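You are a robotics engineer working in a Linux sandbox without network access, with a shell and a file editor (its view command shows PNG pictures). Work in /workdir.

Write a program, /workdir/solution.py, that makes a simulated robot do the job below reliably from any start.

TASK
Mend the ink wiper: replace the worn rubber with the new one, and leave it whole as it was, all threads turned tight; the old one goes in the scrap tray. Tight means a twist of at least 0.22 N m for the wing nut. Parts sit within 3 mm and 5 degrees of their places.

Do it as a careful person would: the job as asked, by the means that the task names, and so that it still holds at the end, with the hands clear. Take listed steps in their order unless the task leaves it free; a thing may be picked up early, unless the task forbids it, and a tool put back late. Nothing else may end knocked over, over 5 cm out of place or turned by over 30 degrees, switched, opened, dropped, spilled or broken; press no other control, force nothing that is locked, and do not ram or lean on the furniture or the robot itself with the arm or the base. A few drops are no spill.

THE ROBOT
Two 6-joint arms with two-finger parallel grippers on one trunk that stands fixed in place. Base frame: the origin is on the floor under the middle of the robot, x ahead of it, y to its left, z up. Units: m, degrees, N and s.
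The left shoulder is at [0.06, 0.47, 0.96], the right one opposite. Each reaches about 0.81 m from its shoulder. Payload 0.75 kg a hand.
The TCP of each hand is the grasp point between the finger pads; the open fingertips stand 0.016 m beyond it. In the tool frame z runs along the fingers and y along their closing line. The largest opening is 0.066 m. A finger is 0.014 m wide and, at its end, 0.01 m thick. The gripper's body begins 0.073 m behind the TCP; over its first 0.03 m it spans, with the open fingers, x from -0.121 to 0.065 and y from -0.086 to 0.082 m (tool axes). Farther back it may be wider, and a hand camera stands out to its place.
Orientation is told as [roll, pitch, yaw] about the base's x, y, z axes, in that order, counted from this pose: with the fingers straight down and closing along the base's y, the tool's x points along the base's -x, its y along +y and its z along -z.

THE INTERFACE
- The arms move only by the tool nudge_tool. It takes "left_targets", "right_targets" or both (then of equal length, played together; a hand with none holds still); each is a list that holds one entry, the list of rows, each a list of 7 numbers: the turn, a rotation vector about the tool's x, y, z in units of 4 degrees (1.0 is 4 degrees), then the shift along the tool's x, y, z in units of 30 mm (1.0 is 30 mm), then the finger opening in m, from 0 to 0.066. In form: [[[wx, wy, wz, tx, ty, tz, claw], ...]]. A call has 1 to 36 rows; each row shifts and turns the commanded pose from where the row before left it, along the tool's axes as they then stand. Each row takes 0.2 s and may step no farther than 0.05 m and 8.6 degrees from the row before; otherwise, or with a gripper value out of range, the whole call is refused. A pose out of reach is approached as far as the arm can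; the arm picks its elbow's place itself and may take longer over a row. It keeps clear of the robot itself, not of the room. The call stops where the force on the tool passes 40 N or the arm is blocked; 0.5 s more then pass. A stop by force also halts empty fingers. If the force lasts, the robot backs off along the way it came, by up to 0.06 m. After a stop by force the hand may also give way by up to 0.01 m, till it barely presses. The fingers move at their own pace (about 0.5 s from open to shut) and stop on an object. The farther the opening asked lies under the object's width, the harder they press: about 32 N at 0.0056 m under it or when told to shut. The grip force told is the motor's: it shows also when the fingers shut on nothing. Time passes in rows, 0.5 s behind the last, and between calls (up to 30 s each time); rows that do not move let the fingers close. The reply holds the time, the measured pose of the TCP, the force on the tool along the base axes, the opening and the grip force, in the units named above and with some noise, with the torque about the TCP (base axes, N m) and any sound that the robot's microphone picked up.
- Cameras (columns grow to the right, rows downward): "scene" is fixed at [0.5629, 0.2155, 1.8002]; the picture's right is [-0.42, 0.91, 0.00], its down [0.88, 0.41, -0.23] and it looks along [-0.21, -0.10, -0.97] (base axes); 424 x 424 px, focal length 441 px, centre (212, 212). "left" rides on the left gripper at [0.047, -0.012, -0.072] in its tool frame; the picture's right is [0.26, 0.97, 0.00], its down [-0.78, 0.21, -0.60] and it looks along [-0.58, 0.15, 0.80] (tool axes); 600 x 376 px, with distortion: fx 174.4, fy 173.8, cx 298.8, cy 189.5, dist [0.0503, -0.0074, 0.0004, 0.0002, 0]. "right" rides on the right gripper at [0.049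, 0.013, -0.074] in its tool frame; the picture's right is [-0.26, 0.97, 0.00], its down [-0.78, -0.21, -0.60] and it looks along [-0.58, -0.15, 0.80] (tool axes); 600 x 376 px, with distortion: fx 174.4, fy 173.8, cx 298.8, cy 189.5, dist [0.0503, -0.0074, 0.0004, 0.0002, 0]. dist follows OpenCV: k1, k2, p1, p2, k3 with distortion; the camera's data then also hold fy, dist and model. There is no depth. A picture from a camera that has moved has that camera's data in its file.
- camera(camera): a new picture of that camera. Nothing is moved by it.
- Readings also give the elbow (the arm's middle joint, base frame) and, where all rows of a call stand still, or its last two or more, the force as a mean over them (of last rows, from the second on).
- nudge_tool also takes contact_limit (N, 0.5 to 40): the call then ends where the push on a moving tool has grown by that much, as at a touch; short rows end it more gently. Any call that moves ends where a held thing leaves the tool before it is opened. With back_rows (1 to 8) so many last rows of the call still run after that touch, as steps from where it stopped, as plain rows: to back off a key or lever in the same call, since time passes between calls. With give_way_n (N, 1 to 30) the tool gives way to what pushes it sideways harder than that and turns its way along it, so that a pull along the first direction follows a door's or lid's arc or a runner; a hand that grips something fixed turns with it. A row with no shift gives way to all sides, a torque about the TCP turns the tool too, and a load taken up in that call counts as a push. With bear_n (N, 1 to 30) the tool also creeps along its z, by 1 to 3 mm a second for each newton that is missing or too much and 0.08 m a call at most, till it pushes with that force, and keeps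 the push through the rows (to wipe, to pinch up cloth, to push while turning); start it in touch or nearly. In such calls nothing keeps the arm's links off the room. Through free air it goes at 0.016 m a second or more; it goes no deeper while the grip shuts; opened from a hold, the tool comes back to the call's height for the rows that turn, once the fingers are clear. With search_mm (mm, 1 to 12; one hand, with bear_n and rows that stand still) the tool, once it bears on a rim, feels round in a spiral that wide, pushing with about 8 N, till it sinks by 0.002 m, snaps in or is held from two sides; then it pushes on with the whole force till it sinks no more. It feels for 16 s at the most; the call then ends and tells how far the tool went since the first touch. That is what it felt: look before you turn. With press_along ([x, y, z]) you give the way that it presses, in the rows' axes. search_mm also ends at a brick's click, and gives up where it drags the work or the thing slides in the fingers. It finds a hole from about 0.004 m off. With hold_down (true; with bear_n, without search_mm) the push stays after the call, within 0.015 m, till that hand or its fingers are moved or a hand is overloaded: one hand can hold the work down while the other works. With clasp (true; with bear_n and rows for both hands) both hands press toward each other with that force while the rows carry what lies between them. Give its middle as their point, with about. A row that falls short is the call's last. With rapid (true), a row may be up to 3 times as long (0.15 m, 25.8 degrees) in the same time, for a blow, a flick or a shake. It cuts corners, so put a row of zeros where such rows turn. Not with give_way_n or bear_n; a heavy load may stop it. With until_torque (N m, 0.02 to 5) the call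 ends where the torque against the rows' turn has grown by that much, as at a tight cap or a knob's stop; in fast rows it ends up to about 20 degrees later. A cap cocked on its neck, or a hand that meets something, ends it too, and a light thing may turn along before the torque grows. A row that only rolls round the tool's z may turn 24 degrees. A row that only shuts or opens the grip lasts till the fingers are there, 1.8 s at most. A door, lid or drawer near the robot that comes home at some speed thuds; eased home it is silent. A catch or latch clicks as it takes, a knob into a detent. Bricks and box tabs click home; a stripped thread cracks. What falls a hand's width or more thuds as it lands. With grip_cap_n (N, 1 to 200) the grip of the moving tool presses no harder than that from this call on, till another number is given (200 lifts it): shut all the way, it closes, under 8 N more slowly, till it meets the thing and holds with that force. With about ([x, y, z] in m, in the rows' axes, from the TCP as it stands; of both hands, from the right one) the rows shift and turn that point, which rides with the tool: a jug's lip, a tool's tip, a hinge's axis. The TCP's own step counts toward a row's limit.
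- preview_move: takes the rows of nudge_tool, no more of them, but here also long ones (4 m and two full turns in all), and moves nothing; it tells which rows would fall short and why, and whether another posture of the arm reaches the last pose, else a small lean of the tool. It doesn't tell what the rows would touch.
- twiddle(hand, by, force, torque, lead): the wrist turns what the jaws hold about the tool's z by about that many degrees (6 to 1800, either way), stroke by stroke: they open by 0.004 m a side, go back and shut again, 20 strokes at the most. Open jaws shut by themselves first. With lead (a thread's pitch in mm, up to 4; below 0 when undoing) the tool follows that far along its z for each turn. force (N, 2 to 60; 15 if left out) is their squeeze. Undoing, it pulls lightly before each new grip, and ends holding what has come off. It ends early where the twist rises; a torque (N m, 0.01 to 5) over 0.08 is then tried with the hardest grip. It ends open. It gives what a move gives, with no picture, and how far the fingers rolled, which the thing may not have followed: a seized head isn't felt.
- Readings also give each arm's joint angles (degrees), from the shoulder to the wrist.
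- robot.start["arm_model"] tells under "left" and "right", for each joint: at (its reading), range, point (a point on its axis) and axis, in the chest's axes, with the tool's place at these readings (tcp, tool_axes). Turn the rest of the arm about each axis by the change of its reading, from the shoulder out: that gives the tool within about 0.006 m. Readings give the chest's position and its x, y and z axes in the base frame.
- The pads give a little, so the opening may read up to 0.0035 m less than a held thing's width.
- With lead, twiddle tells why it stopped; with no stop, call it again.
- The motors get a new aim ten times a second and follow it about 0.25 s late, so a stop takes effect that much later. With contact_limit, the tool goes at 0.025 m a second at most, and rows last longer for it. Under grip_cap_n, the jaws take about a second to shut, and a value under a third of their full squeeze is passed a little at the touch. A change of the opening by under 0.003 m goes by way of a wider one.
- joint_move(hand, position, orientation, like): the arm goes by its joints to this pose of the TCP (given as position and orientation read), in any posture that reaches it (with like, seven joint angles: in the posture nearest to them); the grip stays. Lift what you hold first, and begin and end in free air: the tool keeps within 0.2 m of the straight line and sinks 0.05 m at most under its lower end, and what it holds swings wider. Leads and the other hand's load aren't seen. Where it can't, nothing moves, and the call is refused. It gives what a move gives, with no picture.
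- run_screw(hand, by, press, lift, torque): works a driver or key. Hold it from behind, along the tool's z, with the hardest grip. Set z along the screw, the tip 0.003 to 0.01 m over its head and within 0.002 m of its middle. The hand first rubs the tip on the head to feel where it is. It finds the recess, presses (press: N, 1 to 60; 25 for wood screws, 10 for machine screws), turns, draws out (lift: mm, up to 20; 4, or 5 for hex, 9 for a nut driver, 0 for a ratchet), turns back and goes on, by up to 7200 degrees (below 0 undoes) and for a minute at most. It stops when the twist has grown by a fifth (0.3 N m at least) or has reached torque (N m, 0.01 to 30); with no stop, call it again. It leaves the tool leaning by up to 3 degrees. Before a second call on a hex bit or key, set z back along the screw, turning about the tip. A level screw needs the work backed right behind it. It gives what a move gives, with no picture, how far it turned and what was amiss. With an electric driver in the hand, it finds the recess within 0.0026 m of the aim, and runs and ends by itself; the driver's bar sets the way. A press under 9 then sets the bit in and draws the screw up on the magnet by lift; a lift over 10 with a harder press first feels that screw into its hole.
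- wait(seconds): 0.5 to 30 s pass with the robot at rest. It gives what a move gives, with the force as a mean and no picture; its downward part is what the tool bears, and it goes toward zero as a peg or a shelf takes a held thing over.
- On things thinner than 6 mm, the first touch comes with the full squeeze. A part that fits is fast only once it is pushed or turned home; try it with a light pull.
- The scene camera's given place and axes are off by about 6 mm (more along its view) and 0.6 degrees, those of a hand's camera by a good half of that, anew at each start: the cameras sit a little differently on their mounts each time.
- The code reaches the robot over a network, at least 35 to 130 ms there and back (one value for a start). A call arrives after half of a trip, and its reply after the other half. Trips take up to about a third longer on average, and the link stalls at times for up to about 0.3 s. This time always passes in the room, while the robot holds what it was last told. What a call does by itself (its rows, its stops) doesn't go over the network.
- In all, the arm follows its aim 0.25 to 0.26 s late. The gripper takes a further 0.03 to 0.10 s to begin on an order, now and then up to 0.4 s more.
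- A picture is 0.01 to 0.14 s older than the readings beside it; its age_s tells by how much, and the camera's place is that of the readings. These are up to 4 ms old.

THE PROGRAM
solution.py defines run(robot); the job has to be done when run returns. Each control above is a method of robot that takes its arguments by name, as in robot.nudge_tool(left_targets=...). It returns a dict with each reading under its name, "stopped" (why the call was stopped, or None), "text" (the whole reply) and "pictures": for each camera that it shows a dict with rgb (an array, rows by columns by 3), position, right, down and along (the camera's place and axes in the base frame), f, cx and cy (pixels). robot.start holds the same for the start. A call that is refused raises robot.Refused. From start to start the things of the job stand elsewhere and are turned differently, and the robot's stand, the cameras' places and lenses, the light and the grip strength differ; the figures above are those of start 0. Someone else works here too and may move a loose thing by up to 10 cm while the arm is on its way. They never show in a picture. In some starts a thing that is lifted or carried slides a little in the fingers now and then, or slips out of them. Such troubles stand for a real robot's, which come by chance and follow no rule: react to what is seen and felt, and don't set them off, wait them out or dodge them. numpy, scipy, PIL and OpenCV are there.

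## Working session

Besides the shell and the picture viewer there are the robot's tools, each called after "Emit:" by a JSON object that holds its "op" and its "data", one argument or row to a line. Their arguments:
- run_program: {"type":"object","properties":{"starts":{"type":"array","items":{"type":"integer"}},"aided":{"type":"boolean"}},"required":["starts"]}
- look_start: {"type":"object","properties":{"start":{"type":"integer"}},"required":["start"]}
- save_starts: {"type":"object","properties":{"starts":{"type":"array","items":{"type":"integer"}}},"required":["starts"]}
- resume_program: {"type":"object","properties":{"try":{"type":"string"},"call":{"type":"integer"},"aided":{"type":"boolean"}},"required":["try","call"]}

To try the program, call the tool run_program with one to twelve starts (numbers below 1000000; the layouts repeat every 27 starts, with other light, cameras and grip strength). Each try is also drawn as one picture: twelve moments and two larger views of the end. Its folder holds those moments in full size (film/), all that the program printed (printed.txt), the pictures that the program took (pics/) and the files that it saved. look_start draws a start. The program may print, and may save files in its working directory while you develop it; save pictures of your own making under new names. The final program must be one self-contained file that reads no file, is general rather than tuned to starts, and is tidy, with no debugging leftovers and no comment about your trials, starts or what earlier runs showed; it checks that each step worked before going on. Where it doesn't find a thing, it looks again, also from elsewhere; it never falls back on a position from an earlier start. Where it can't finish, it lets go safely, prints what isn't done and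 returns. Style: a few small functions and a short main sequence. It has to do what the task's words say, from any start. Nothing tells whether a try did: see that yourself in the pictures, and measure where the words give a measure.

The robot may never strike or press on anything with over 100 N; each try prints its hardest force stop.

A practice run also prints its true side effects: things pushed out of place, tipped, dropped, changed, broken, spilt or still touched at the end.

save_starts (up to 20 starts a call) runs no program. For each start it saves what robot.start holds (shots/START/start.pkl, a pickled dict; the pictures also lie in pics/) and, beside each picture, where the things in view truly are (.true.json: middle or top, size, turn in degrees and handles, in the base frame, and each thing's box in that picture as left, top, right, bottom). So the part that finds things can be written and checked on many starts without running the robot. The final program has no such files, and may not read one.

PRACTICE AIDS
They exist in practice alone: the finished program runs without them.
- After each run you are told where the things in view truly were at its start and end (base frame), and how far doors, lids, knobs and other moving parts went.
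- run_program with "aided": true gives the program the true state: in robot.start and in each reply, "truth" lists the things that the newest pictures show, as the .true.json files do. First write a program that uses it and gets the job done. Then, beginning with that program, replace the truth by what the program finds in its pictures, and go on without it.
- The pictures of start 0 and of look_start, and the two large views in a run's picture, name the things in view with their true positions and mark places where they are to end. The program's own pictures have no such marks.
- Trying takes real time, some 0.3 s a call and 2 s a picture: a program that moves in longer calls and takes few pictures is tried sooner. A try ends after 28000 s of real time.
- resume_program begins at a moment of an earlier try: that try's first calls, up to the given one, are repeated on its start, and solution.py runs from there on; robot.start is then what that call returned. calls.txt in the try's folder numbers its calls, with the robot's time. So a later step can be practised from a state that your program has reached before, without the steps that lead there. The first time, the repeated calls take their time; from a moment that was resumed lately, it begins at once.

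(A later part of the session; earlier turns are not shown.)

```bash
cd /workdir/dev; cat p4_bench.py p5_plan.py
```

```text
# ---------------------------------------------------------------- grips

Grip = namedtuple('Grip', 'pose width cost')  # the pose is the tool's, in the frame of what it holds
WINGS, AROUND = .0335, .046  # across a nut's wing tips, and the opening that passes round them
SLACK = .012  # how much wider than a thing the fingers open round it


def strip_grip(box, along, lean, flip, cant, rise, steepest):
    """A grip across a strip: so far toward the camera's side, leaning that way, and canted sideways."""
    height = .0008 + rise + .005 * abs(np.sin(np.radians(lean))) - extent(box, cant)[1] / 2
    pose = shift(*np.add(*box[:2]) / 2) @ turn('xz', (cant, flip)) @ shift(-along, 0, height) @ turn('y', -lean)
    cost = 20 * abs(along - .01) + abs(lean) / 25 + 3.5 * abs(cant) / steepest + 550 * rise
    return Grip(pose @ DOWN @ shift(-.003, 0, -TIP), extent(box, 0)[0], cost)


def strip_grips(box, places=(.01, -.005, .025, -.02, .04, -.035, .055, -.05), steepest=35):
    """The grips on a strip, the two plain ones first; each with its canted forms."""
    forms = list(product(sorted(range(-steepest, steepest + 1, 7), key=abs), (0, .003)))
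    return [[strip_grip(box, *basic, *form, steepest) for form in forms]
            for basic in product(places, (0, 10, 20, 28, -12), (0, 180))]


NUT_GRIPS = [[Grip(shift(z=.015) @ turn('z', flip) @ turn('y', -lean) @ shift(z=.007) @ DOWN, WINGS, lean / 25)]
             for lean in (0, 14, 28) for flip in (90, -90)]
HANDLE_GRIPS = sum(strip_grips(HANDLE[3]._replace(low=(-.09, .031, BED + .001)), (.01, -.005), 14), [])
CLAMPED_GRIPS = sum(strip_grips(placed(BAR, z=BED + THICK)[0], (.01, -.005), 14), [])
PUSH = -.018, .05  # from how far behind a strip's upper edge to how far past it the shut fingers push
PUSH_GRIPS = [Grip(shift(along, 0, -depth) @ turn('z', a) @ DOWN @ shift(z=-TIP), -SLACK, 20 * abs(along) + .02 / depth)
              for along, depth, a in product((0, .025, -.025), (.012, .009, .006, .004), range(0, 360, 90))]


def hand_points(opening):
    """Points on the underside of the hand, in the tool frame."""
    rows = (((-2, 8), (0, 2), 16), ((-6, 10), (0, 6), 7), ((-12, 13), (0, 14), -11),
            ((0, 11), (22, 34, 46), -13), ((18, -20), (16, 46), -24))
    finger = [(x, y, z) for xs, ys, z in rows for x in xs for y in ys]
    return np.vstack([*both_fingers(finger, opening), list(product((-.121, .065), (-.086, .086), [-.073]))])


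# ---------------------------------------------------------------- the bench: what lies where, and where there is room

MAP, MAP_HALF, MAP_GRAIN = shift(.5, 0, BENCH), (.32, .6), .002
WHOLE_BENCH = .24, .5
NEAR, FAR, FARTHEST = (.025, 12), (.14, 180), (.28, 180)  # how far and by how many degrees a thing is sought


def footprint(boxes, margin=0):
    """Points all over the ground that a body covers."""
    low, high = np.min([b.low for b in boxes], 0) - margin, np.max([b.high for b in boxes], 0) + margin
    return np.array(list(product(*(np.linspace(a, b, int((b - a) / .01) + 2) for a, b in zip(low[:2], high[:2])), [0])))


def spread(poses, points):
    """The same points in each of many poses."""
    return points @ np.swapaxes(poses[..., :3, :3], -1, -2) + poses[..., None, :3, 3]


def cells(points):
    return np.round((points[..., :2] - MAP[:2, 3] + MAP_HALF) / MAP_GRAIN).astype(np.int32)


def under(image, points):
    """What a map holds under these points."""
    column, row = np.moveaxis(np.clip(cells(points), 0, np.subtract(image.shape[::-1], 1)), -1, 0)
    return image[row, column]


def relief(bodies, margin):
    """A map of the heights of these bodies, each widened by a margin."""
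    image = np.full([int(2 * h / MAP_GRAIN + 1.5) for h in MAP_HALF[::-1]], BENCH)
    tops = [apply(pose, list(product((x0 - margin, x1 + margin), (y0 - margin, y1 + margin), [z1])))
            for boxes, pose in bodies for (x0, y0, _), (x1, y1, z1), *_ in boxes]
    for top in sorted(tops, key=lambda corners: corners[:, 2].max()):
        cv2.fillConvexPoly(image, cv2.convexHull(cells(top)), top[:, 2].max())
    return image


class Part:
    """A thing on the bench; one with a seat belongs there on the handle."""

    def __init__(self, name, boxes, weight=0, seat=None, mounted=False):
        self.name, self.boxes, self.weight, self.seat, self.mounted = name, boxes, weight, seat, mounted
        self.grips = [] if seat is None else NUT_GRIPS if boxes is NUT else strip_grips(boxes[0])
        self.leeway = FAIR if seat is None else UNSURE
        # The share at which a fit will do, and that at which it leaves no doubt.
        self.fair, self.plain = (.5, .7) if seat is None else (.35, .62) if boxes is NUT else (.5, .88)
        self.pose, self.lost = None, not mounted and boxes is not BOARD


class Bench:
    """All that is known of the things on the bench."""

    def __init__(self):
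        self.wiper = Part('wiper', HANDLE, 4)
        self.worn = Part('worn rubber', WORN, .8, shift(z=BED), True)
        self.new = Part('new rubber', NEW, .8, shift(z=BED))
        self.bar = Part('clamp bar', BAR, 1, shift(z=BED + THICK), True)
        self.nuts = [Part('wing nut', NUT, 0, shift(x, 0, SEATED), True) for x in (-STUD, STUD)]
        self.tray, self.board = Part('scrap tray', TRAY), Part('spares board', BOARD)
        self.parts = [self.wiper, self.tray, self.new, self.board, self.worn, self.bar, *self.nuts]
        self.clutter, self.edge = None, None

    @property
    def loose(self):
        parts = [self.new, self.bar, *self.nuts] + ([] if self.scrapped() else [self.worn])
        return [part for part in parts if not part.mounted]

    def shape(self, part, *but):
        """A thing's boxes; the wiper's are those of the handle with all that is on it."""
        on_it = [p for p in self.parts if p.mounted and part is self.wiper and p not in but]
        return part.boxes + [box for p in on_it for box in placed(p.boxes, *p.seat[:3, 3])]

    def place(self, part):
        return self.wiper.pose @ part.seat if part.mounted else part.pose

    def bodies(self, *but):
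        return [(self.shape(p, *but), p.pose) for p in self.parts if not (p.pose is None or p.mounted or p in but)]

    def seek(self, view, part, reach, swing, grain=.002, height=None):
        """Where a thing shows best in a picture, near its last known pose if it has one; and how well."""
        plane = shift(.45, 0, BENCH + .012 * (part is self.new))
        if part.pose is not None:
            plane = flat(part.pose, height or part.pose[2, 3])
        swing = swing if part is self.wiper else min(swing, 92)
        pose, match = search(view, self.shape(part), plane, reach, swing, grain)
        return right_way_round(view, pose) if part.boxes is NEW else pose, match

    def update(self, view, parts):
        """Bring these things' poses up to date from a wide picture; return those that it does not show."""
        missing = []
        for part in parts:
            still = 0 if part.pose is None else self.seek(view, part, .016, 4)[1]
            if still < .6:
                pose, match = self.seek(view, part, WHOLE_BENCH if part.pose is None else .2, 180, .004)
                if match > max(still + .2, .35):
                    part.pose, part.lost = pose, False
                    part.pose = self.seek(view, part, .008, 4)[0]
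                elif still < .3:
                    missing.append(part)
        return missing

    def find_board(self, view):
        """The board shows only by its ridges, which may be hidden; it is likeliest to lie under the new rubber."""
        found = []
        for plane, reach, likely in ((shift(*self.new.pose[:2, 3], BENCH), .13, .15), (MAP, WHOLE_BENCH, 0)):
            pose, match = search(view, BOARD, search(view, BOARD, plane, reach, 92, .004)[0], .008, 4)
            found.append((match + likely, pose))
        return max(found, key=lambda pair: pair[0])[1]

    def refit(self, view, part, pose, others, leeway):
        """Refine a guess at a thing's pose; a fit that would lie inside other things counts for nothing."""
        if part.boxes is NUT:
            return fit_nut(view, pose, .004, 20, others)
        fit = fit_edges(view, self.shape(part), pose, others, leeway)
        base = apply(fit.pose, footprint(part.boxes))
        sunk = part.seat is not None and np.mean(under(relief(others, 0), base) > base[:, 2] + .011) > .35
        return Fit(pose, 0, 0) if sunk else fit

    def fits(self, view, part, others, leeway, reach, swing, height):
        """The ways in which a thing may lie at one height and within one range of where it was."""
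        if part.boxes is NUT and height > BENCH + .015:  # elsewhere on the wiper, stains would pass for a nut
            return [fit_nut(view, flat(self.wiper.pose @ part.seat, height + .005), .01, 90, others)]
        if part.boxes is NUT:
            return [fit_nut(view, flat(part.pose, height), reach, 90, others)]
        found = self.seek(view, part, reach, swing, min(reach / 70 + .0016, .004), height)[0]
        guesses = [part.pose, found]
        if part.seat is not None:
            if (level := self.refit(view, part, found, others, LYING)).share > .9:
                return [level]
            guesses += [found @ turn('x', 16), found @ turn('x', -16)]
            guesses += leaning(view, part.boxes, found) if height == BENCH + .018 else []
        return [self.refit(view, part, guess, others, leeway) for guess in guesses]

    def locate(self, view, part, others, leeway, ranges=(NEAR,)):
        """The best fit of a thing in a near picture; it is sought in ever wider ranges till one leaves no doubt."""
        best, least = Fit(part.pose, 0, 0), 20 if leeway is SURE else 40
        heights = [BENCH] if part.seat is None else [part.pose[2, 3], BENCH, BENCH + .008, BENCH + .018, BENCH + .027]
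        for (reach, swing), height in product(ranges, heights):
            fits = self.fits(view, part, others, leeway, reach, swing, height)
            best = max([best, *(fit for fit in fits if fit.count > least)], key=lambda fit: fit.share * fit.count)
            if best.share > part.plain:
                break
        if best.share < part.fair and leeway is FAIR:  # the hand may lean more than was thought
            again = self.locate(view, part, others, UNSURE)
            return again if again.share > part.plain else best
        return best

    def relate(self, view, part):
        """Find the wiper or the tray afresh if a loose part lies by it, and see whether that part is on its seat."""
        for base in (self.wiper, self.tray):
            if gap(base.pose, part.pose) < .11:
                seen, share, _ = self.locate(view, base, self.bodies(base), FAIR)
                if share > base.fair:
                    base.pose = flat(seen, BENCH)
                    part.pose = base.pose @ inv(seen) @ part.pose
        seat = self.wiper.pose @ part.seat
        if part.boxes is not NUT:
            part.mounted = near(part.pose, seat, .003, 5)
        elif gap(flat(part.pose, 0), flat(seat, 0)) < .007:
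            part.mounted, part.seat = True, flat(part.seat, FREE)

    def chart(self, view):
        """Mark what is neither bare bench nor a known thing; the things as first found tell how near its edge is."""
        if self.board.pose is None:
            self.board.pose = self.find_board(view)
            self.edge = min(apply(p.pose, footprint(p.boxes))[:, 0].min() for p in (self.wiper, self.tray, self.board))
        rgb, known = plan(view, MAP, MAP_HALF, MAP_GRAIN)
        level = rgb.mean(-1)
        tint = rgb / (level[..., None] + 30)
        odd = np.ptp(tint - np.median(tint[known], 0), axis=-1) > .2
        odd |= level < .6 * cv2.medianBlur(np.clip(level, 0, 255).astype(np.uint8), 41)
        self.clutter = ~known | ((cv2.blur(1. * odd, (5, 5)) > .35) & (relief(self.bodies(), .02) == BENCH))

    def apart(self, part, margin):
        """Whether a part lies off the wiper by this margin."""
        ground = relief([(self.shape(self.wiper, part), self.wiper.pose)], margin)
        return not part.mounted and under(ground, apply(part.pose, footprint(part.boxes))).max() == BENCH

    def scrapped(self):
        """Whether the worn rubber lies within the tray's walls."""
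        points = apply(inv(self.tray.pose) @ self.place(self.worn), footprint(WORN))
        return (np.abs(points) < (.117, .057, .02)).all()

    def rests(self, part, poses, margin):
        """Those of these poses at which a part lies level and clear on the bench or the board, set down there."""
        ground = relief(self.bodies(part), 0)
        ground[self.clutter | (relief(self.bodies(part, self.board), 0) > BENCH)] = np.nan
        base = spread(poses, footprint(part.boxes))[..., 0]
        poses = poses[(base.min(1) > self.edge - .01) & (base.mean(1) > self.edge + max(2 * margin, .008))]
        heights = under(ground, spread(poses, footprint(self.shape(part), margin)))
        poses[:, 2, 3] = heights[:, 0]
        return poses[(np.ptp(heights, axis=1) == 0) & (heights[:, 0] < BENCH + .01)]

    def spots(self, part, margin):
        """Free poses for a part all over the bench."""
        places = np.array([shift(x, y) for x in np.arange(self.edge, .68, .015) for y in np.arange(-.45, .55, .015)])
        middle = shift(*-footprint(part.boxes).mean(0))
        turns = range(0, 180, 45) if part.boxes is NUT else range(0, 360, 15)
        return np.vstack([self.rests(part, places @ turn('z', a) @ middle, margin) for a in turns])

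    def hindrances(self, part, margin):
        """The heights that the hand must keep over while it holds a part, with this margin round the other things."""
        nuts = [(NUT, self.wiper.pose @ nut.seat) for nut in self.nuts if margin > .005 and part is not self.wiper]
        return relief(self.bodies(part) + nuts, margin) - (.004 if margin < .01 else .001)

    def at_wiper(self, part):
        """The same for work on the wiper itself, whose shape is known closely."""
        wiper = relief([(self.shape(self.wiper, part), self.wiper.pose)], .001)
        return np.maximum(relief(self.bodies(part, self.wiper), .005) - .004, np.where(wiper > BENCH, wiper - .001, 0))
# ---------------------------------------------------------------- choosing arms, grips and places

Leg = namedtuple('Leg', 'arm grip goal last cost')


def holds(arms, poses, grips, heights):
    """What each hold costs, by pose and by (arm, grip); infinite where the hand cannot be."""
    table = np.full((len(poses), len(arms), len(grips)), np.inf)
    for g, grip in enumerate(grips):
        tools = np.reshape(poses, (-1, 4, 4)) @ grip.pose
        efforts = np.transpose([arm.effort(tools) for arm in arms])
        rows = np.flatnonzero(np.isfinite(efforts).any(1))
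        points = spread(tools[rows], hand_points(grip.width + SLACK))
        rows = rows[(points[..., 2] > under(heights, points)).all(1)]
        table[rows, :, g] = efforts[rows] + grip.cost / 2
    return table.reshape(len(poses), len(arms) * len(grips))


def takes(bench, arms, part):
    """For each arm and grip, what taking a part costs, and the grip's best form; it is canted only toward level."""
    here, forms = bench.place(part), sum(part.grips, [])
    heights = bench.at_wiper(part) if part.mounted else bench.hindrances(part, .003)
    base = apply(here, footprint(part.boxes))[:, 2]
    low = (heights < max(base.mean(), BENCH) - .001) & (relief([(HANDLE, bench.wiper.pose)], .003) == BENCH)
    heights[low] = np.minimum(heights[low], base.min() - .0015)
    costs = holds(arms, [here], forms, heights).reshape(len(arms), -1)
    costs[:, [abs((here @ form.pose)[2, 1]) > abs(here[2, 1]) + .02 for form in forms]] = np.inf
    costs = costs.reshape(len(arms) * len(part.grips), -1)
    return costs.min(1), [(arm, grips[k]) for (arm, grips), k in zip(product(arms, part.grips), costs.argmin(1))]


def leans(bench, arms, part):
    """Whether a strip stands so steeply that it cannot be gripped."""
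    slope = abs(bench.place(part)[2, 1])
    return slope > .65 or (slope > .25 and np.isinf(takes(bench, arms, part)[0].min()))


def push_over(bench, arm, part):
    """The tool's poses before and after it pushes a strip's upper edge: against its lean, or toward more room."""
    pose, box, heights = part.pose, part.boxes[0], relief(bench.bodies(part), .003)
    top = max(apply(pose, list(product([0], (box.low[1], box.high[1]), (0, THICK)))), key=lambda corner: corner[2])
    edges, costs = [shift(*top) @ turn('z', heading(pose) + a) for a in (0, 180)], []
    for edge in edges:
        ahead = under(heights, apply(edge @ shift(y=.04), footprint(NEW))).max()
        path = holds([arm], [edge @ shift(y=y) for y in np.linspace(*PUSH, 8)], PUSH_GRIPS, heights)
        costs.append(path.mean(0) + 100 * ahead - 10 * pose[2, 2] * edge[:, 1] @ pose[:, 2])
    if np.isinf(np.min(costs)):
        raise NoWay(f'there is no way to push the {part.name} over')
    side, grip = np.unravel_index(np.argmin(costs), np.shape(costs))
    return [edges[side] @ shift(y=y) @ PUSH_GRIPS[grip].pose for y in PUSH]


def tray_goals(tray):
    """Poses at which the worn rubber may be let go in the tray, the lowest and most central first."""
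    places = product((0, .012, -.012), (0, .007, -.007), (0, 6, -6), (0, 180))
    places = sorted(places, key=lambda place: np.count_nonzero(place[:3]))
    return [tray @ shift(x, y, z) @ turn('z', a + b) @ shift(*-footprint(WORN).mean(0))
            for z in (.008, .018, .028) for x, y, a, b in places]


def endings(bench, arms, part, grips):
    """Where a part is to end, and what it costs to bring it there with each arm and grip."""
    if part is bench.worn:
        goals = tray_goals(bench.tray.pose)
        return goals, holds(arms, goals, grips, bench.hindrances(part, .005)) + .02 * np.arange(len(goals))[:, None]
    goals = [bench.wiper.pose @ part.seat @ turn('z', a) for a in ((0, 90) if part.boxes is NUT else (0,))]
    costs = np.array([grip.cost for _ in arms for grip in grips])
    if part.boxes is NUT:
        costs[costs > .3] = np.inf
    return goals, holds(arms, goals, grips, bench.at_wiper(part)) + costs


def cheapest(goals, options, costs):
    place, option = np.unravel_index(costs.argmin(), costs.shape)
    return Leg(*options[option], goals[place], False, costs.min())


def next_leg(bench, arms, part, park=False, room=.012):
    """The first leg of a part's cheapest way to its end, by free spots where the grip or the hand must change.

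    With park, that leg ends on a spot: out of the way, or near the wiper once the strips are on it.
    If a hand holds the part, the leg begins in that grip.
    """
    grips, spots = [forms[0] for forms in part.grips], bench.spots(part, room)
    holder = next((arm for arm in arms if arm.held is part), None)
    if park:
        spots = spots[np.linalg.norm(spots[:, :2, 3] - bench.place(part)[:2, 3], axis=1) > .06]
    if holder:
        grips += [plain_grip(holder), present_grip(holder)]
        options, first = list(product(arms, grips)), np.full((len(arms), len(grips)), np.inf)
        first[arms.index(holder), -2:] = 15, 0
    else:
        first, options = takes(bench, arms, part)
    goals, ends = endings(bench, arms, part, grips)
    between = np.min([holds(arms, spots, grips, bench.hindrances(part, margin)) + cost
                      for margin, cost in ((.035, 0), (.02, .7), (.008, 2))], 0)
    detour = 2 + 2 * np.linalg.norm(spots[:, :3, 3] - bench.wiper.pose[:3, 3], axis=1) + 40 * (spots[:, 2, 3] - BENCH)
    to_go = ends.min(0)
    for _ in range(3):
        onward = (between + to_go).min(1, initial=np.inf) + detour
        to_go = np.minimum(to_go, (between + onward[:, None]).min(0, initial=np.inf))
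    onward = (between + to_go).min(1, initial=np.inf) + detour
    if park:
        in_way = 6 * np.maximum(.22 - np.abs(spots[:, 1, 3]), 0)
        onward = np.minimum(onward, 15 + detour) + (2 * detour if bench.new.mounted and bench.bar.mounted else in_way)
        ends = ends + np.inf
    total = np.vstack([ends, between + onward[:, None]]) + first.ravel()
    if not np.isfinite(total.min(initial=np.inf)):
        if room > .004:
            return next_leg(bench, arms, part, park, .004)
        raise NoWay(f'there is no way to move the {part.name}')
    leg = cheapest([*goals, *spots], options, total)
    return leg._replace(last=leg.cost == total[:len(goals)].min())


def plain_grip(arm):
    """The uncanted grip that is most like the one that an arm has on its part."""
    pose = inv(arm.hold)
    grips = [forms[0] for forms in arm.held.grips] or HANDLE_GRIPS + CLAMPED_GRIPS
    return min(grips, key=lambda grip: gap(grip.pose, pose) + angle(grip.pose, pose) / 900)


def present_grip(arm):
    """The grip that an arm has on its part, set upright and no lower than planned; if it is canted, it costs more."""
    pose, like = inv(arm.hold), plain_grip(arm)
    cant = np.degrees(np.arctan(pose[2, 1] / pose[2, 2]))
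    pose = shift(z=max(like.pose[2, 3] - pose[2, 3], 0)) @ pose @ turn('x', -cant)
    return Grip(pose, like.width, like.cost + 8 * (abs(cant) > 4.5))


def nut_effort(arm, nuts):
    """An arm's effort in turning nuts at these poses."""
    tools = shift(z=.025) @ nuts
    tools[..., :3, :3] = (turn('z', -45 * np.sign(arm.shoulder[1])) @ DOWN)[:3, :3]
    return arm.effort(tools)


def station_cost(bench, arms, parts, wipers):
    """How hard it is to work on these parts, the first above all, at these poses of the wiper.

    Any arm may take a nut or the bar; a rubber is best taken by the arm on the side of where it goes or comes from.
    """
    costs = []
    for part in dict.fromkeys(parts):
        side = {bench.worn: bench.tray, bench.new: bench.new}.get(part)
        hands = [min(arms, key=lambda arm: np.linalg.norm(arm.shoulder - side.pose[:3, 3]))] if side else arms
        if part.boxes is NUT:
            ways = [2 * nut_effort(arm, wipers @ part.seat) for arm in hands]
        else:
            ways = [arm.effort(wipers @ (part.seat @ grip.pose)) + grip.cost
                    for arm in hands for grip, *_ in part.grips if abs(grip.pose[0, 3]) < .02]
        costs.append(np.min(ways, 0))
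    return costs[0] + np.minimum(costs[1:], 7).sum(0)


def wiper_moves(bench, arms):
    """The short moves of the wiper: their goals, the arms with grips, and what each pair of those costs."""
    wiper, steps = bench.wiper, np.arange(-.12, .121, .01)
    goals = np.array([shift(x, y) @ wiper.pose @ turn('z', a) for x, y, a in product(steps, steps, range(-56, 57, 8))])
    goals = bench.rests(wiper, goals, .006)
    goals = goals[goals[:, 2, 3] == BENCH]
    grips = HANDLE_GRIPS + (CLAMPED_GRIPS if all(nut.mounted for nut in bench.nuts) else [])
    first = holds(arms, [wiper.pose], grips, bench.at_wiper(wiper))
    grips = [grips[g] for g in np.argsort(first.reshape(len(arms), -1), axis=1)[:, :12].ravel()]
    efforts = holds(arms, [wiper.pose], grips, bench.at_wiper(wiper))
    efforts = efforts + holds(arms, goals, grips, bench.hindrances(wiper, .005))
    ground, loose = spread(goals, footprint(bench.shape(wiper))), [(p.boxes, p.pose) for p in bench.loose]
    crowding = sum(under(relief(loose, margin), ground).max(1) > BENCH for margin in (.03, .02, .014))
    way = [10 * gap(goal, wiper.pose) + angle(goal, wiper.pose) / 90 for goal in goals]
    return goals, list(product(arms, grips)), efforts / 2 + (3 * crowding + way)[:, None]


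def loose_moves(bench, arms, part):
    """The same for a loose part, to anywhere within reach."""
    spots, (first, options) = bench.spots(part, .012), takes(bench, arms, part)
    return spots, options, first + holds(arms, spots, [forms[0] for forms in part.grips], bench.hindrances(part, .012))


def wiper_leg(bench, arms, cost):
    """The short move of the wiper that is best by this cost of its pose, or None if it lies well enough."""
    now = cost(bench.wiper.pose[None])[0]
    if now < 2.5:
        return None
    goals, options, costs = wiper_moves(bench, arms)
    costs = costs + cost(goals)[:, None]
    return cheapest(goals, options, costs) if costs.min(initial=np.inf) + 2 < now else None


def clearing(bench, arms, part, park):
    """The other thing, and the move of it, that best open a way for a blocked part; moves are tried on the map."""

    def way(thing, pose):
        old, thing.pose = thing.pose, pose
        try:
            return next_leg(bench, arms, part, park).cost
        except NoWay:
            return np.inf
        finally:
            thing.pose = old

    if np.isfinite(way(bench.wiper, bench.wiper.pose)):
        return None
    best, least = None, np.inf
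    for thing in (*(p for p in bench.loose if p is not part and np.isfinite(way(p, None))), bench.wiper):
        goals, options, costs = wiper_moves(bench, arms) if thing is bench.wiper else loose_moves(bench, arms, thing)
        for _ in range(30):
            if costs.min(initial=np.inf) >= least:
                break
            leg = cheapest(goals, options, costs)
            if (cost := leg.cost + way(thing, leg.goal)) < least:
                best, least = (thing, leg), cost
            turned = np.arccos(np.minimum(np.abs(goals[:, :3, 0] @ leg.goal[:3, 0]), 1))
            costs[np.linalg.norm(goals[:, :3, 3] - leg.goal[:3, 3], axis=1) + .07 * turned < .045] = np.inf
    return best
```

```bash
cd /workdir/dev; cat p6_job.py p7_nuts.py
```

```text
# ---------------------------------------------------------------- looking at things and moving them

# Where a strip is tried on the studs; its place along the wiper is the harder to see.
SEAT_SEARCH = .0012 * np.array([(0, 0), (0, 0), (1, 0), (-1, 0), (0, 1), (0, -1), (2, 0), (-2, 0), (3, 0), (-3, 0)])


class Hands:
    """The two arms at the bench."""

    def __init__(self, robot):
        self.robot, self.bench = robot, Bench()
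        self.arms = [Arm(robot, side) for side in ('left', 'right')]
        self.mishaps = Trouble, robot.Refused, ValueError, cv2.error  # the last two: a picture that yields no fit

    @property
    def holder(self):
        return next((arm for arm in self.arms if arm.held), None)

    def holds(self, part):
        return any(arm.held is part for arm in self.arms)

    def retire(self, *but):
        """Take the empty hands out of the way."""
        for arm in self.arms:
            if not arm.held and (arm.adrift or not (arm in but or arm.stowed)):
                arm.stow()

    def survey(self, *sought):
        """Look over the bench for these things and for lost ones; for what does not show, look with the hands too."""
        bench = self.bench
        self.retire()
        view = View(self.robot.camera(camera='scene')['pictures']['scene'])
        missing = bench.update(view, [p for p in bench.parts if (p.lost or p in sought) and p.boxes is not NUT])
        for across, arm in product((.15, .38), self.arms):
            if missing and not self.holder:
                self.retire(arm)
                arm.go(arm.rolled(shift(.32, across * np.sign(arm.shoulder[1]), BENCH + .2) @ DOWN, 0), OPEN)
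                missing = bench.update(arm.look(), missing)
        for part in missing:
            if part.pose is None:
                raise Trouble(f'the {part.name} was not found')
        bench.chart(view)

    def overlook(self, arm, part, roll=0):
        """Bring a hand to where its camera has a good view of a thing."""
        self.retire(arm)
        pose = arm.rolled(shift(*part.pose[:3, 3]) @ DOWN, roll) @ shift(x=.02)
        arm.travel(arm.toward(pose, BENCH + .11), OPEN)

    def true_up(self, wiper):
        """Find where each hand's camera sits, and make the arms' readings agree with the scene camera at the wiper."""
        known = wiper.pose
        for arm in self.arms:
            self.overlook(arm, wiper)
            arm.calibrate()
            fit = self.bench.locate(arm.look(), wiper, self.bench.bodies(wiper), UNSURE, [(.06, 16)])
            wiper.lost = fit.share < wiper.fair
            if wiper.lost:
                raise Trouble(f'the {arm.side} hand does not see the wiper')
            arm.anchor(fit.pose, known)
        self.survey(wiper)
        if wiper.pose is not known:
            raise Trouble('the wiper has been moved')

    def others(self, arm, part):
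        """What may hide a part from a hand's camera."""
        others = self.bench.bodies(part, arm.held)
        if arm.held and arm.held is not part:
            others.append((HELD_NUT if arm.held.boxes is NUT else self.bench.shape(arm.held), arm.pose @ arm.hold))
        return others

    def accept(self, arm, part, pose):
        """Note where a hand's camera shows a thing; the wiper also tells the arm what is level."""
        if part.seat is None and slant(pose, MAP) < 8:
            pose = arm.level(pose) if part is self.bench.wiper else flat(pose, BENCH)
        part.pose = pose

    def inspect(self, arm, part, leeway=None):
        """From where a hand is, find exactly a thing that is near where it was, or the wiper if it is on it."""
        view, part = arm.look(), self.bench.wiper if part.mounted else part
        fit = self.bench.locate(view, part, self.others(arm, part), leeway or part.leeway)
        if fit.share < part.fair:
            raise Trouble(f'the {part.name} is not where it was')
        self.accept(arm, part, fit.pose)
        view.pose = arm.pose @ arm.mount
        return view

    def examine(self, part):
        """Go and look for a thing, or the wiper if it is on it; from more sides if it is hard to make out."""
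        bench = self.bench
        part = bench.wiper if part.mounted else part
        arm, other = sorted(self.arms, key=lambda a: gap(shift(*a.shoulder), part.pose))
        if not other.stowed and gap(shift(*other.shoulder), part.pose) < .66 and part is not bench.tray:
            arm = other
        views, poses, others = [], [], bench.bodies(part)
        for roll in (0, 85, -85):
            self.overlook(arm, part, roll)
            views.append(arm.look())
            pose, share, _ = bench.locate(views[-1], part, others, part.leeway, (NEAR, FAR, FARTHEST)[:2 + part.lost])
            poses.append(pose)
            if share > part.plain:
                break
        else:
            shares = [np.median([bench.refit(view, part, pose, others, FAIR).share for view in views])
                      for pose in poses]
            pose, share = poses[np.argmax(shares)], max(shares)
        part.lost = share < part.fair
        if part.lost:
            raise Trouble(f'the {part.name} was not found')
        self.accept(arm, part, pose)
        if part.seat is not None:
            bench.relate(views[-1], part)
        return arm

    def regard(self, arm, view):
        """See how the held part lies in the fingers."""
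        part, guess = arm.held, arm.pose @ arm.hold
        guesses = [guess]
        if part.boxes is not NUT:
            guesses += [arm.pose @ inv(plain_grip(arm).pose), guess @ shift(.008), guess @ shift(-.008)]
        fits = (self.bench.refit(view, part, pose, self.others(arm, part), IN_GRIP) for pose in guesses)
        fit = max(fits, key=lambda f: f.share * f.count)
        if fit.share > .45:
            arm.hold = inv(arm.pose) @ fit.pose
        elif part.boxes is not NUT or arm.width < WINGS - .005:
            raise Trouble(f'the {part.name} does not sit in the fingers as it should')

    def close_on(self, arm, part, width):
        """Shut the fingers on a part and check by their opening that they have it."""
        hold = inv(arm.pose) @ self.bench.place(part)
        arm.grip(0)
        if not .8 * width - .003 < arm.width < width + .003:
            raise Trouble(f'the fingers did not close on the {part.name}')
        arm.held, arm.hold = part, hold

    def let_go(self, arm):
        """Open the fingers from what they hold, and rise from it."""
        part = arm.held
        part.pose = arm.pose @ arm.hold
        arm.grip(min(arm.width + SLACK + .002, OPEN))
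        arm.creep(shift(z=.016) @ arm.pose, .004)
        arm.go(arm.toward(arm.pose, arm.pose[2, 3] + .045), pace=.02)

    def take(self, arm, part, grip):
        """Pick a part up in this grip; give up if it turns out to lie quite otherwise than was planned for."""
        self.retire(arm)
        planned = self.bench.place(part)
        for height in (.06, .022):
            target = self.bench.place(part) @ grip.pose
            arm.travel(arm.toward(target, target[2, 3] + height), min(grip.width + SLACK, OPEN))
            self.inspect(arm, part)
            if not near(planned, self.bench.place(part), .03, 20):
                return
        target = self.bench.place(part) @ grip.pose
        arm.centre(target)
        for side in (0, .004, -.004):
            if side:
                arm.creep(shift(z=.004) @ arm.pose)
                arm.centre(target @ shift(y=side))
            if not arm.alight(target @ shift(y=side)):
                break
        else:
            raise Trouble(f'the fingers met something over the {part.name}')
        if part.seat is not None and part.boxes is not NUT:
            arm.creep(shift(z=-.003) @ target @ shift(y=side), .002)  # a strip is thin: grip it as deep as may be
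        self.close_on(arm, part, grip.width)
        arm.hold = shift(y=side) @ arm.hold
        self.lift(arm, STUD_TOP - part.seat[2, 3] + .006 if part.mounted else .01)

    def lift(self, arm, height):
        """Draw the held part straight up, then look at how it lies in the fingers."""
        part = arm.held
        part.mounted, part.pose = False, self.bench.place(part)
        arm.creep(shift(z=height) @ arm.pose)
        self.regard(arm, arm.look())

    def lay(self, arm, goal):
        """Set the held part down at a pose: on the bench by touch, in the tray from just over its floor."""
        part, walled = arm.held, gap(goal, self.bench.tray.pose) < .05
        target = goal @ present_grip(arm).pose
        arm.travel(arm.toward(target, target[2, 3] + (.04 if walled else .012)))
        if not (arm.creep(target if walled else shift(z=-.014) @ target) or walled):
            raise Trouble(f'nothing is there to bear the {part.name}')
        over = apply(arm.pose @ arm.hold, footprint(part.boxes))[:, 2].min() - goal[2, 3]
        if over > (.006 if part.boxes is NUT else .012):
            raise Trouble(f'the {part.name} met something on its way down')
        self.let_go(arm)
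        part.pose = goal

    def topple(self, arm, part):
        """Make a leaning strip fall flat."""
        start, end = push_over(self.bench, arm, part)
        arm.travel(shift(z=.02) @ start, 0)
        if arm.alight(start, .001):
            raise Trouble(f'the fingers met something behind the {part.name}')
        arm.go(end, pace=.006)
        arm.go(shift(z=.03) @ end)
        part.pose = flat(shift(*(end - start)[:3, 3] / 2) @ part.pose, BENCH)

    def hover(self, arm, goal, leeway=SURE):
        """Bring the held part to a pose over the wiper, look at both from there, and centre it."""
        wiper = self.bench.wiper
        target = wiper.pose @ goal @ inv(arm.hold)
        if leeway is not SURE:
            arm.travel(arm.toward(target, target[2, 3]))
        elif not near(arm.pose, target, .015, 3):
            arm.go(shift(z=.006) @ target, pace=.012)
        elif arm.creep(arm.aim(wiper.pose @ goal), .004):
            return
        self.regard(arm, self.inspect(arm, wiper, leeway))
        if leeway is SURE:
            arm.centre(arm.aim(wiper.pose @ goal))

    def seat(self, arm):
        """Slip the held strip over the studs and down to its seat; as it hides the wiper, look first from beside it."""
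        part, wiper = arm.held, self.bench.wiper
        for _ in range(2):
            self.hover(arm, shift(0, -.045, STUD_TOP + .02), FAIR)
        self.hover(arm, shift(z=STUD_TOP + .008))
        for x, y in SEAT_SEARCH:
            self.hover(arm, shift(x, y, STUD_TOP + .003))
            if self.slip_on(arm, wiper.pose @ shift(x, y) @ part.seat):
                return self.let_go(arm)
        raise Trouble(f'the {part.name} does not go over the studs')

    def slip_on(self, arm, seat):
        """Lower the held strip to its seat, easing it off the handle's shoulder; tell whether it got there."""
        low = seat[2, 3] + max(.004, .002 - apply(inv(arm.hold), (0, 0, TIP))[2])  # the fingertips may land first
        for forward in (0, .0015, .003):
            if forward:
                arm.creep(arm.aim(flat(seat, height + .003) @ shift(y=-forward)))
            arm.creep(arm.aim(seat @ shift(0, -forward, -.003)), .002)
            height = (arm.pose @ arm.hold)[2, 3]
            if not low < height < BENCH + STUD_TOP - .006:
                break
        return height < low

    def carry(self, thing, leg):
        """Take a thing and lay it down in the same grip; the wiper stays low unless something is in between."""
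        self.take(leg.arm, thing, leg.grip)
        if self.holds(thing):
            way = np.array([blend(thing.pose, leg.goal, k / 8) for k in range(1, 8)])
            if thing is self.bench.wiper and len(self.bench.rests(thing, way, 0)) == len(way):
                leg.arm.go(shift(z=.012) @ leg.goal @ inv(leg.arm.hold), pace=.012)
            self.lay(leg.arm, leg.goal)

    def shift_wiper(self, cost):
        """Carry the wiper to where this cost of its pose is low, if it does not lie well enough."""
        for _ in range(4):
            if not wiper_leg(self.bench, self.arms, cost):
                return
            self.examine(self.bench.wiper)
            if leg := wiper_leg(self.bench, self.arms, cost):
                self.carry(self.bench.wiper, leg)
# ---------------------------------------------------------------- the wing nuts


class Threads(Hands):
    """The hands' work on the wing nuts."""

    def size_up(self, arm, nut, doubt, leeway):
        """See how a nut on its stud points and how high it stands; within the doubt, the counted height holds."""
        view, bench = self.inspect(arm, nut, leeway), self.bench
        fit = fit_nut(view, bench.place(nut), 0, 90, bench.bodies(nut), free=(2, 5))
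        if fit.share < .3:
            nut.pose, nut.mounted = flat(fit.pose, BENCH), False
            raise Trouble('a wing nut is not on its stud')
        seat = inv(bench.wiper.pose) @ fit.pose
        height = np.clip(nut.seat[2, 3], seat[2, 3] - doubt, seat[2, 3] + doubt)
        nut.seat = flat(seat, max(height, SEATED))

    def over_nut(self, arm, nut, sense, across=0):
        """The tool's pose on a nut's wings that leaves the most roll in this sense; +1 undoes."""
        poses = [self.bench.place(nut) @ turn('z', across) @ grip.pose for grip, in NUT_GRIPS[:2]]
        return min((p for p in poses if abs(arm.roll_for(p)) < ROLL - 3), key=lambda p: sense * arm.roll_for(p))

    def poise(self, arm, nut, sense, across=0):
        """Bring the open fingers upright to just over a nut on its stud."""
        target = shift(z=.024) @ self.over_nut(arm, nut, sense, across)
        arm.travel(arm.toward(target, target[2, 3]), AROUND, target[2, 3])
        self.size_up(arm, nut, .002, FAIR)
        arm.centre(self.over_nut(arm, nut, sense, across))

    def approach(self, nut, sense, across=0):
        """Find a nut on its stud and poise the better arm over it."""
        self.examine(nut)
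        arm = min(self.arms, key=lambda a: nut_effort(a, self.bench.place(nut)))
        if np.isinf(nut_effort(arm, self.bench.place(nut))):
            raise NoWay('a wing nut is out of reach')
        self.retire(arm)
        target = shift(z=.045) @ arm.rolled(self.over_nut(arm, nut, sense), 0)
        arm.travel(arm.toward(target, target[2, 3]), AROUND, target[2, 3])
        self.size_up(arm, nut, .002, FAIR)
        self.poise(arm, nut, sense, across)
        return arm

    def stroke(self, arm, nut, sense, look, **options):
        """Grip a nut by its wing tips and give it up to half a turn; tell whether the torque limit ended that."""
        arm.face(self.over_nut(arm, nut, sense), AROUND)
        if look:
            self.size_up(arm, nut, .001, SURE)
            target = self.over_nut(arm, nut, sense)
            if slant(arm.pose, target) > 3 or not near(arm.pose, target, .01, 20):
                arm.creep(shift(z=.02) @ arm.pose, .004)
                self.poise(arm, nut, sense)
        if arm.alight(self.over_nut(arm, nut, sense), .0008):
            raise Trouble('the fingers met something over a wing nut')
        self.close_on(arm, nut, WINGS)
        return self.wind(arm, nut, np.clip(arm.roll + 180 * sense, -160, 160), **options)

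    def wind(self, arm, nut, end, **options):
        """Roll the held nut on its thread, pressing the wiper down, and keep count of its height."""
        start = arm.roll
        arm.press(10 if nut.seat[2, 3] < FREE - .002 else 5)
        stopped = arm.spin(end, 0, **options)
        nut.seat = shift(z=PITCH * (arm.roll - start) / 360) @ nut.seat @ turn('z', arm.roll - start)
        arm.hold = inv(arm.pose) @ self.bench.place(nut)
        return stopped

    def comes_off(self, arm, nut):
        """Try whether the held nut lifts off its stud; if the wiper comes along, set it down again."""
        arm.press(0)
        start, wiper = arm.pose, self.bench.wiper
        for rise in (.007, .015):
            arm.creep(shift(z=rise) @ start)
            nut.pose, nut.mounted = arm.pose @ arm.hold, False
            seen, share, _ = self.bench.locate(arm.look(), wiper, self.others(arm, wiper), UNSURE)
            if share < wiper.fair or ((seen - wiper.pose) @ nut.seat)[2, 3] > .003:
                nut.mounted = True
                arm.creep(start)
                return False
        return True

    def unscrew(self, nut):
        """Turn a nut till it comes off in the fingers."""
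        arm = self.approach(nut, 1)
        for count in range(30):
            self.stroke(arm, nut, 1, count % 3 == 1 or nut.seat[2, 3] > FREE - .0012)
            if (nut.seat[2, 3] > FREE - .0003 or count > 15) and self.comes_off(arm, nut):
                return self.regard(arm, arm.look())
            arm.grip(AROUND)
        raise Trouble('a wing nut does not come off')

    def perch(self, arm, stud):
        """Set the held nut on its stud, and tell whether it rests there; that also shows how high it is held."""
        wiper = self.bench.wiper
        self.hover(arm, shift(z=.035) @ stud, FAIR)
        self.hover(arm, shift(z=.012) @ stud)
        for _ in range(4):
            self.hover(arm, shift(z=.005) @ stud)
            touched = arm.creep(arm.aim(wiper.pose @ stud @ shift(z=-.006)), .002)
            error = BENCH + STUD_TOP - (arm.pose @ arm.hold)[2, 3]
            if not touched or abs(error) > .005:
                return False
            arm.hold = arm.hold @ shift(z=error)
            self.regard(arm, self.inspect(arm, wiper, SURE))
            if np.abs((inv(wiper.pose @ stud) @ arm.pose @ arm.hold)[:2, 3]).max() < .001:
                break
        return True

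    def start_nut(self, arm):
        """Give the held nut a long turn on its stud and pull at it; unless it holds, lay it down for a new grip."""
        nut, wiper = arm.held, self.bench.wiper
        stud = shift(nut.seat[0, 3], 0, FREE)
        tools = (inv(wiper.pose) @ arm.rolled(wiper.pose @ stud @ inv(arm.hold), roll) for roll in (150, 110, 70))
        tool = next(t for t in tools if t[0, 0] * np.sign(stud[0, 3]) > -.8)  # its camera sees the wiper's end
        stud = stud @ turn('z', heading(tool @ arm.hold))
        if self.perch(arm, stud):
            nut.seat, nut.mounted = stud, True
            self.wind(arm, nut, -160, pace=12)
            if not self.comes_off(arm, nut):
                return self.let_go(arm)
        arm.creep(shift(z=.008) @ arm.pose)
        nut.pose = arm.pose @ arm.hold
        self.lay(arm, next_leg(self.bench, self.arms, nut, True).goal)

    def run_down(self, nut):
        """Turn a nut down its stud till it meets the bar."""
        arm, stopped = self.approach(nut, -1), False
        for count in range(24):
            low = SEATED + (.0035 if stopped else .002)
            late = nut.seat[2, 3] < SEATED + .0017
            stopped = self.stroke(arm, nut, -1, stopped or count % 2 == 0, pace=7 if late else 22, until_torque=.12)
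            arm.grip(AROUND)
            if stopped and nut.seat[2, 3] < low:
                return arm.creep(shift(z=.016) @ arm.pose, .004)
            if count > 5 and nut.seat[2, 3] > FREE - .0016:
                break
        raise Trouble('a wing nut does not run down its thread')

    def tighten(self, nut):
        """Grip a nut across its wings, lean on its hub, and turn till the wrist's give shows ample torque."""
        nut.seat = flat(nut.seat, SEATED)
        arm = self.approach(nut, -1, 90)
        target = self.over_nut(arm, nut, -1, 90)
        arm.grip(.01)
        arm.creep(target, .002)
        self.close_on(arm, nut, .005)
        arm.press(17)
        for _ in range(30):
            arm.send([arm.command - np.radians([0, 0, 0, 0, 0, 2])])
            if arm.roll - np.degrees(arm.command[5]) > 2.4:
                break
        else:
            raise Trouble('a wing nut does not get tight')
        arm.spin(np.degrees(arm.command[5]) - 8, 0, pace=3)
        self.let_go(arm)
```

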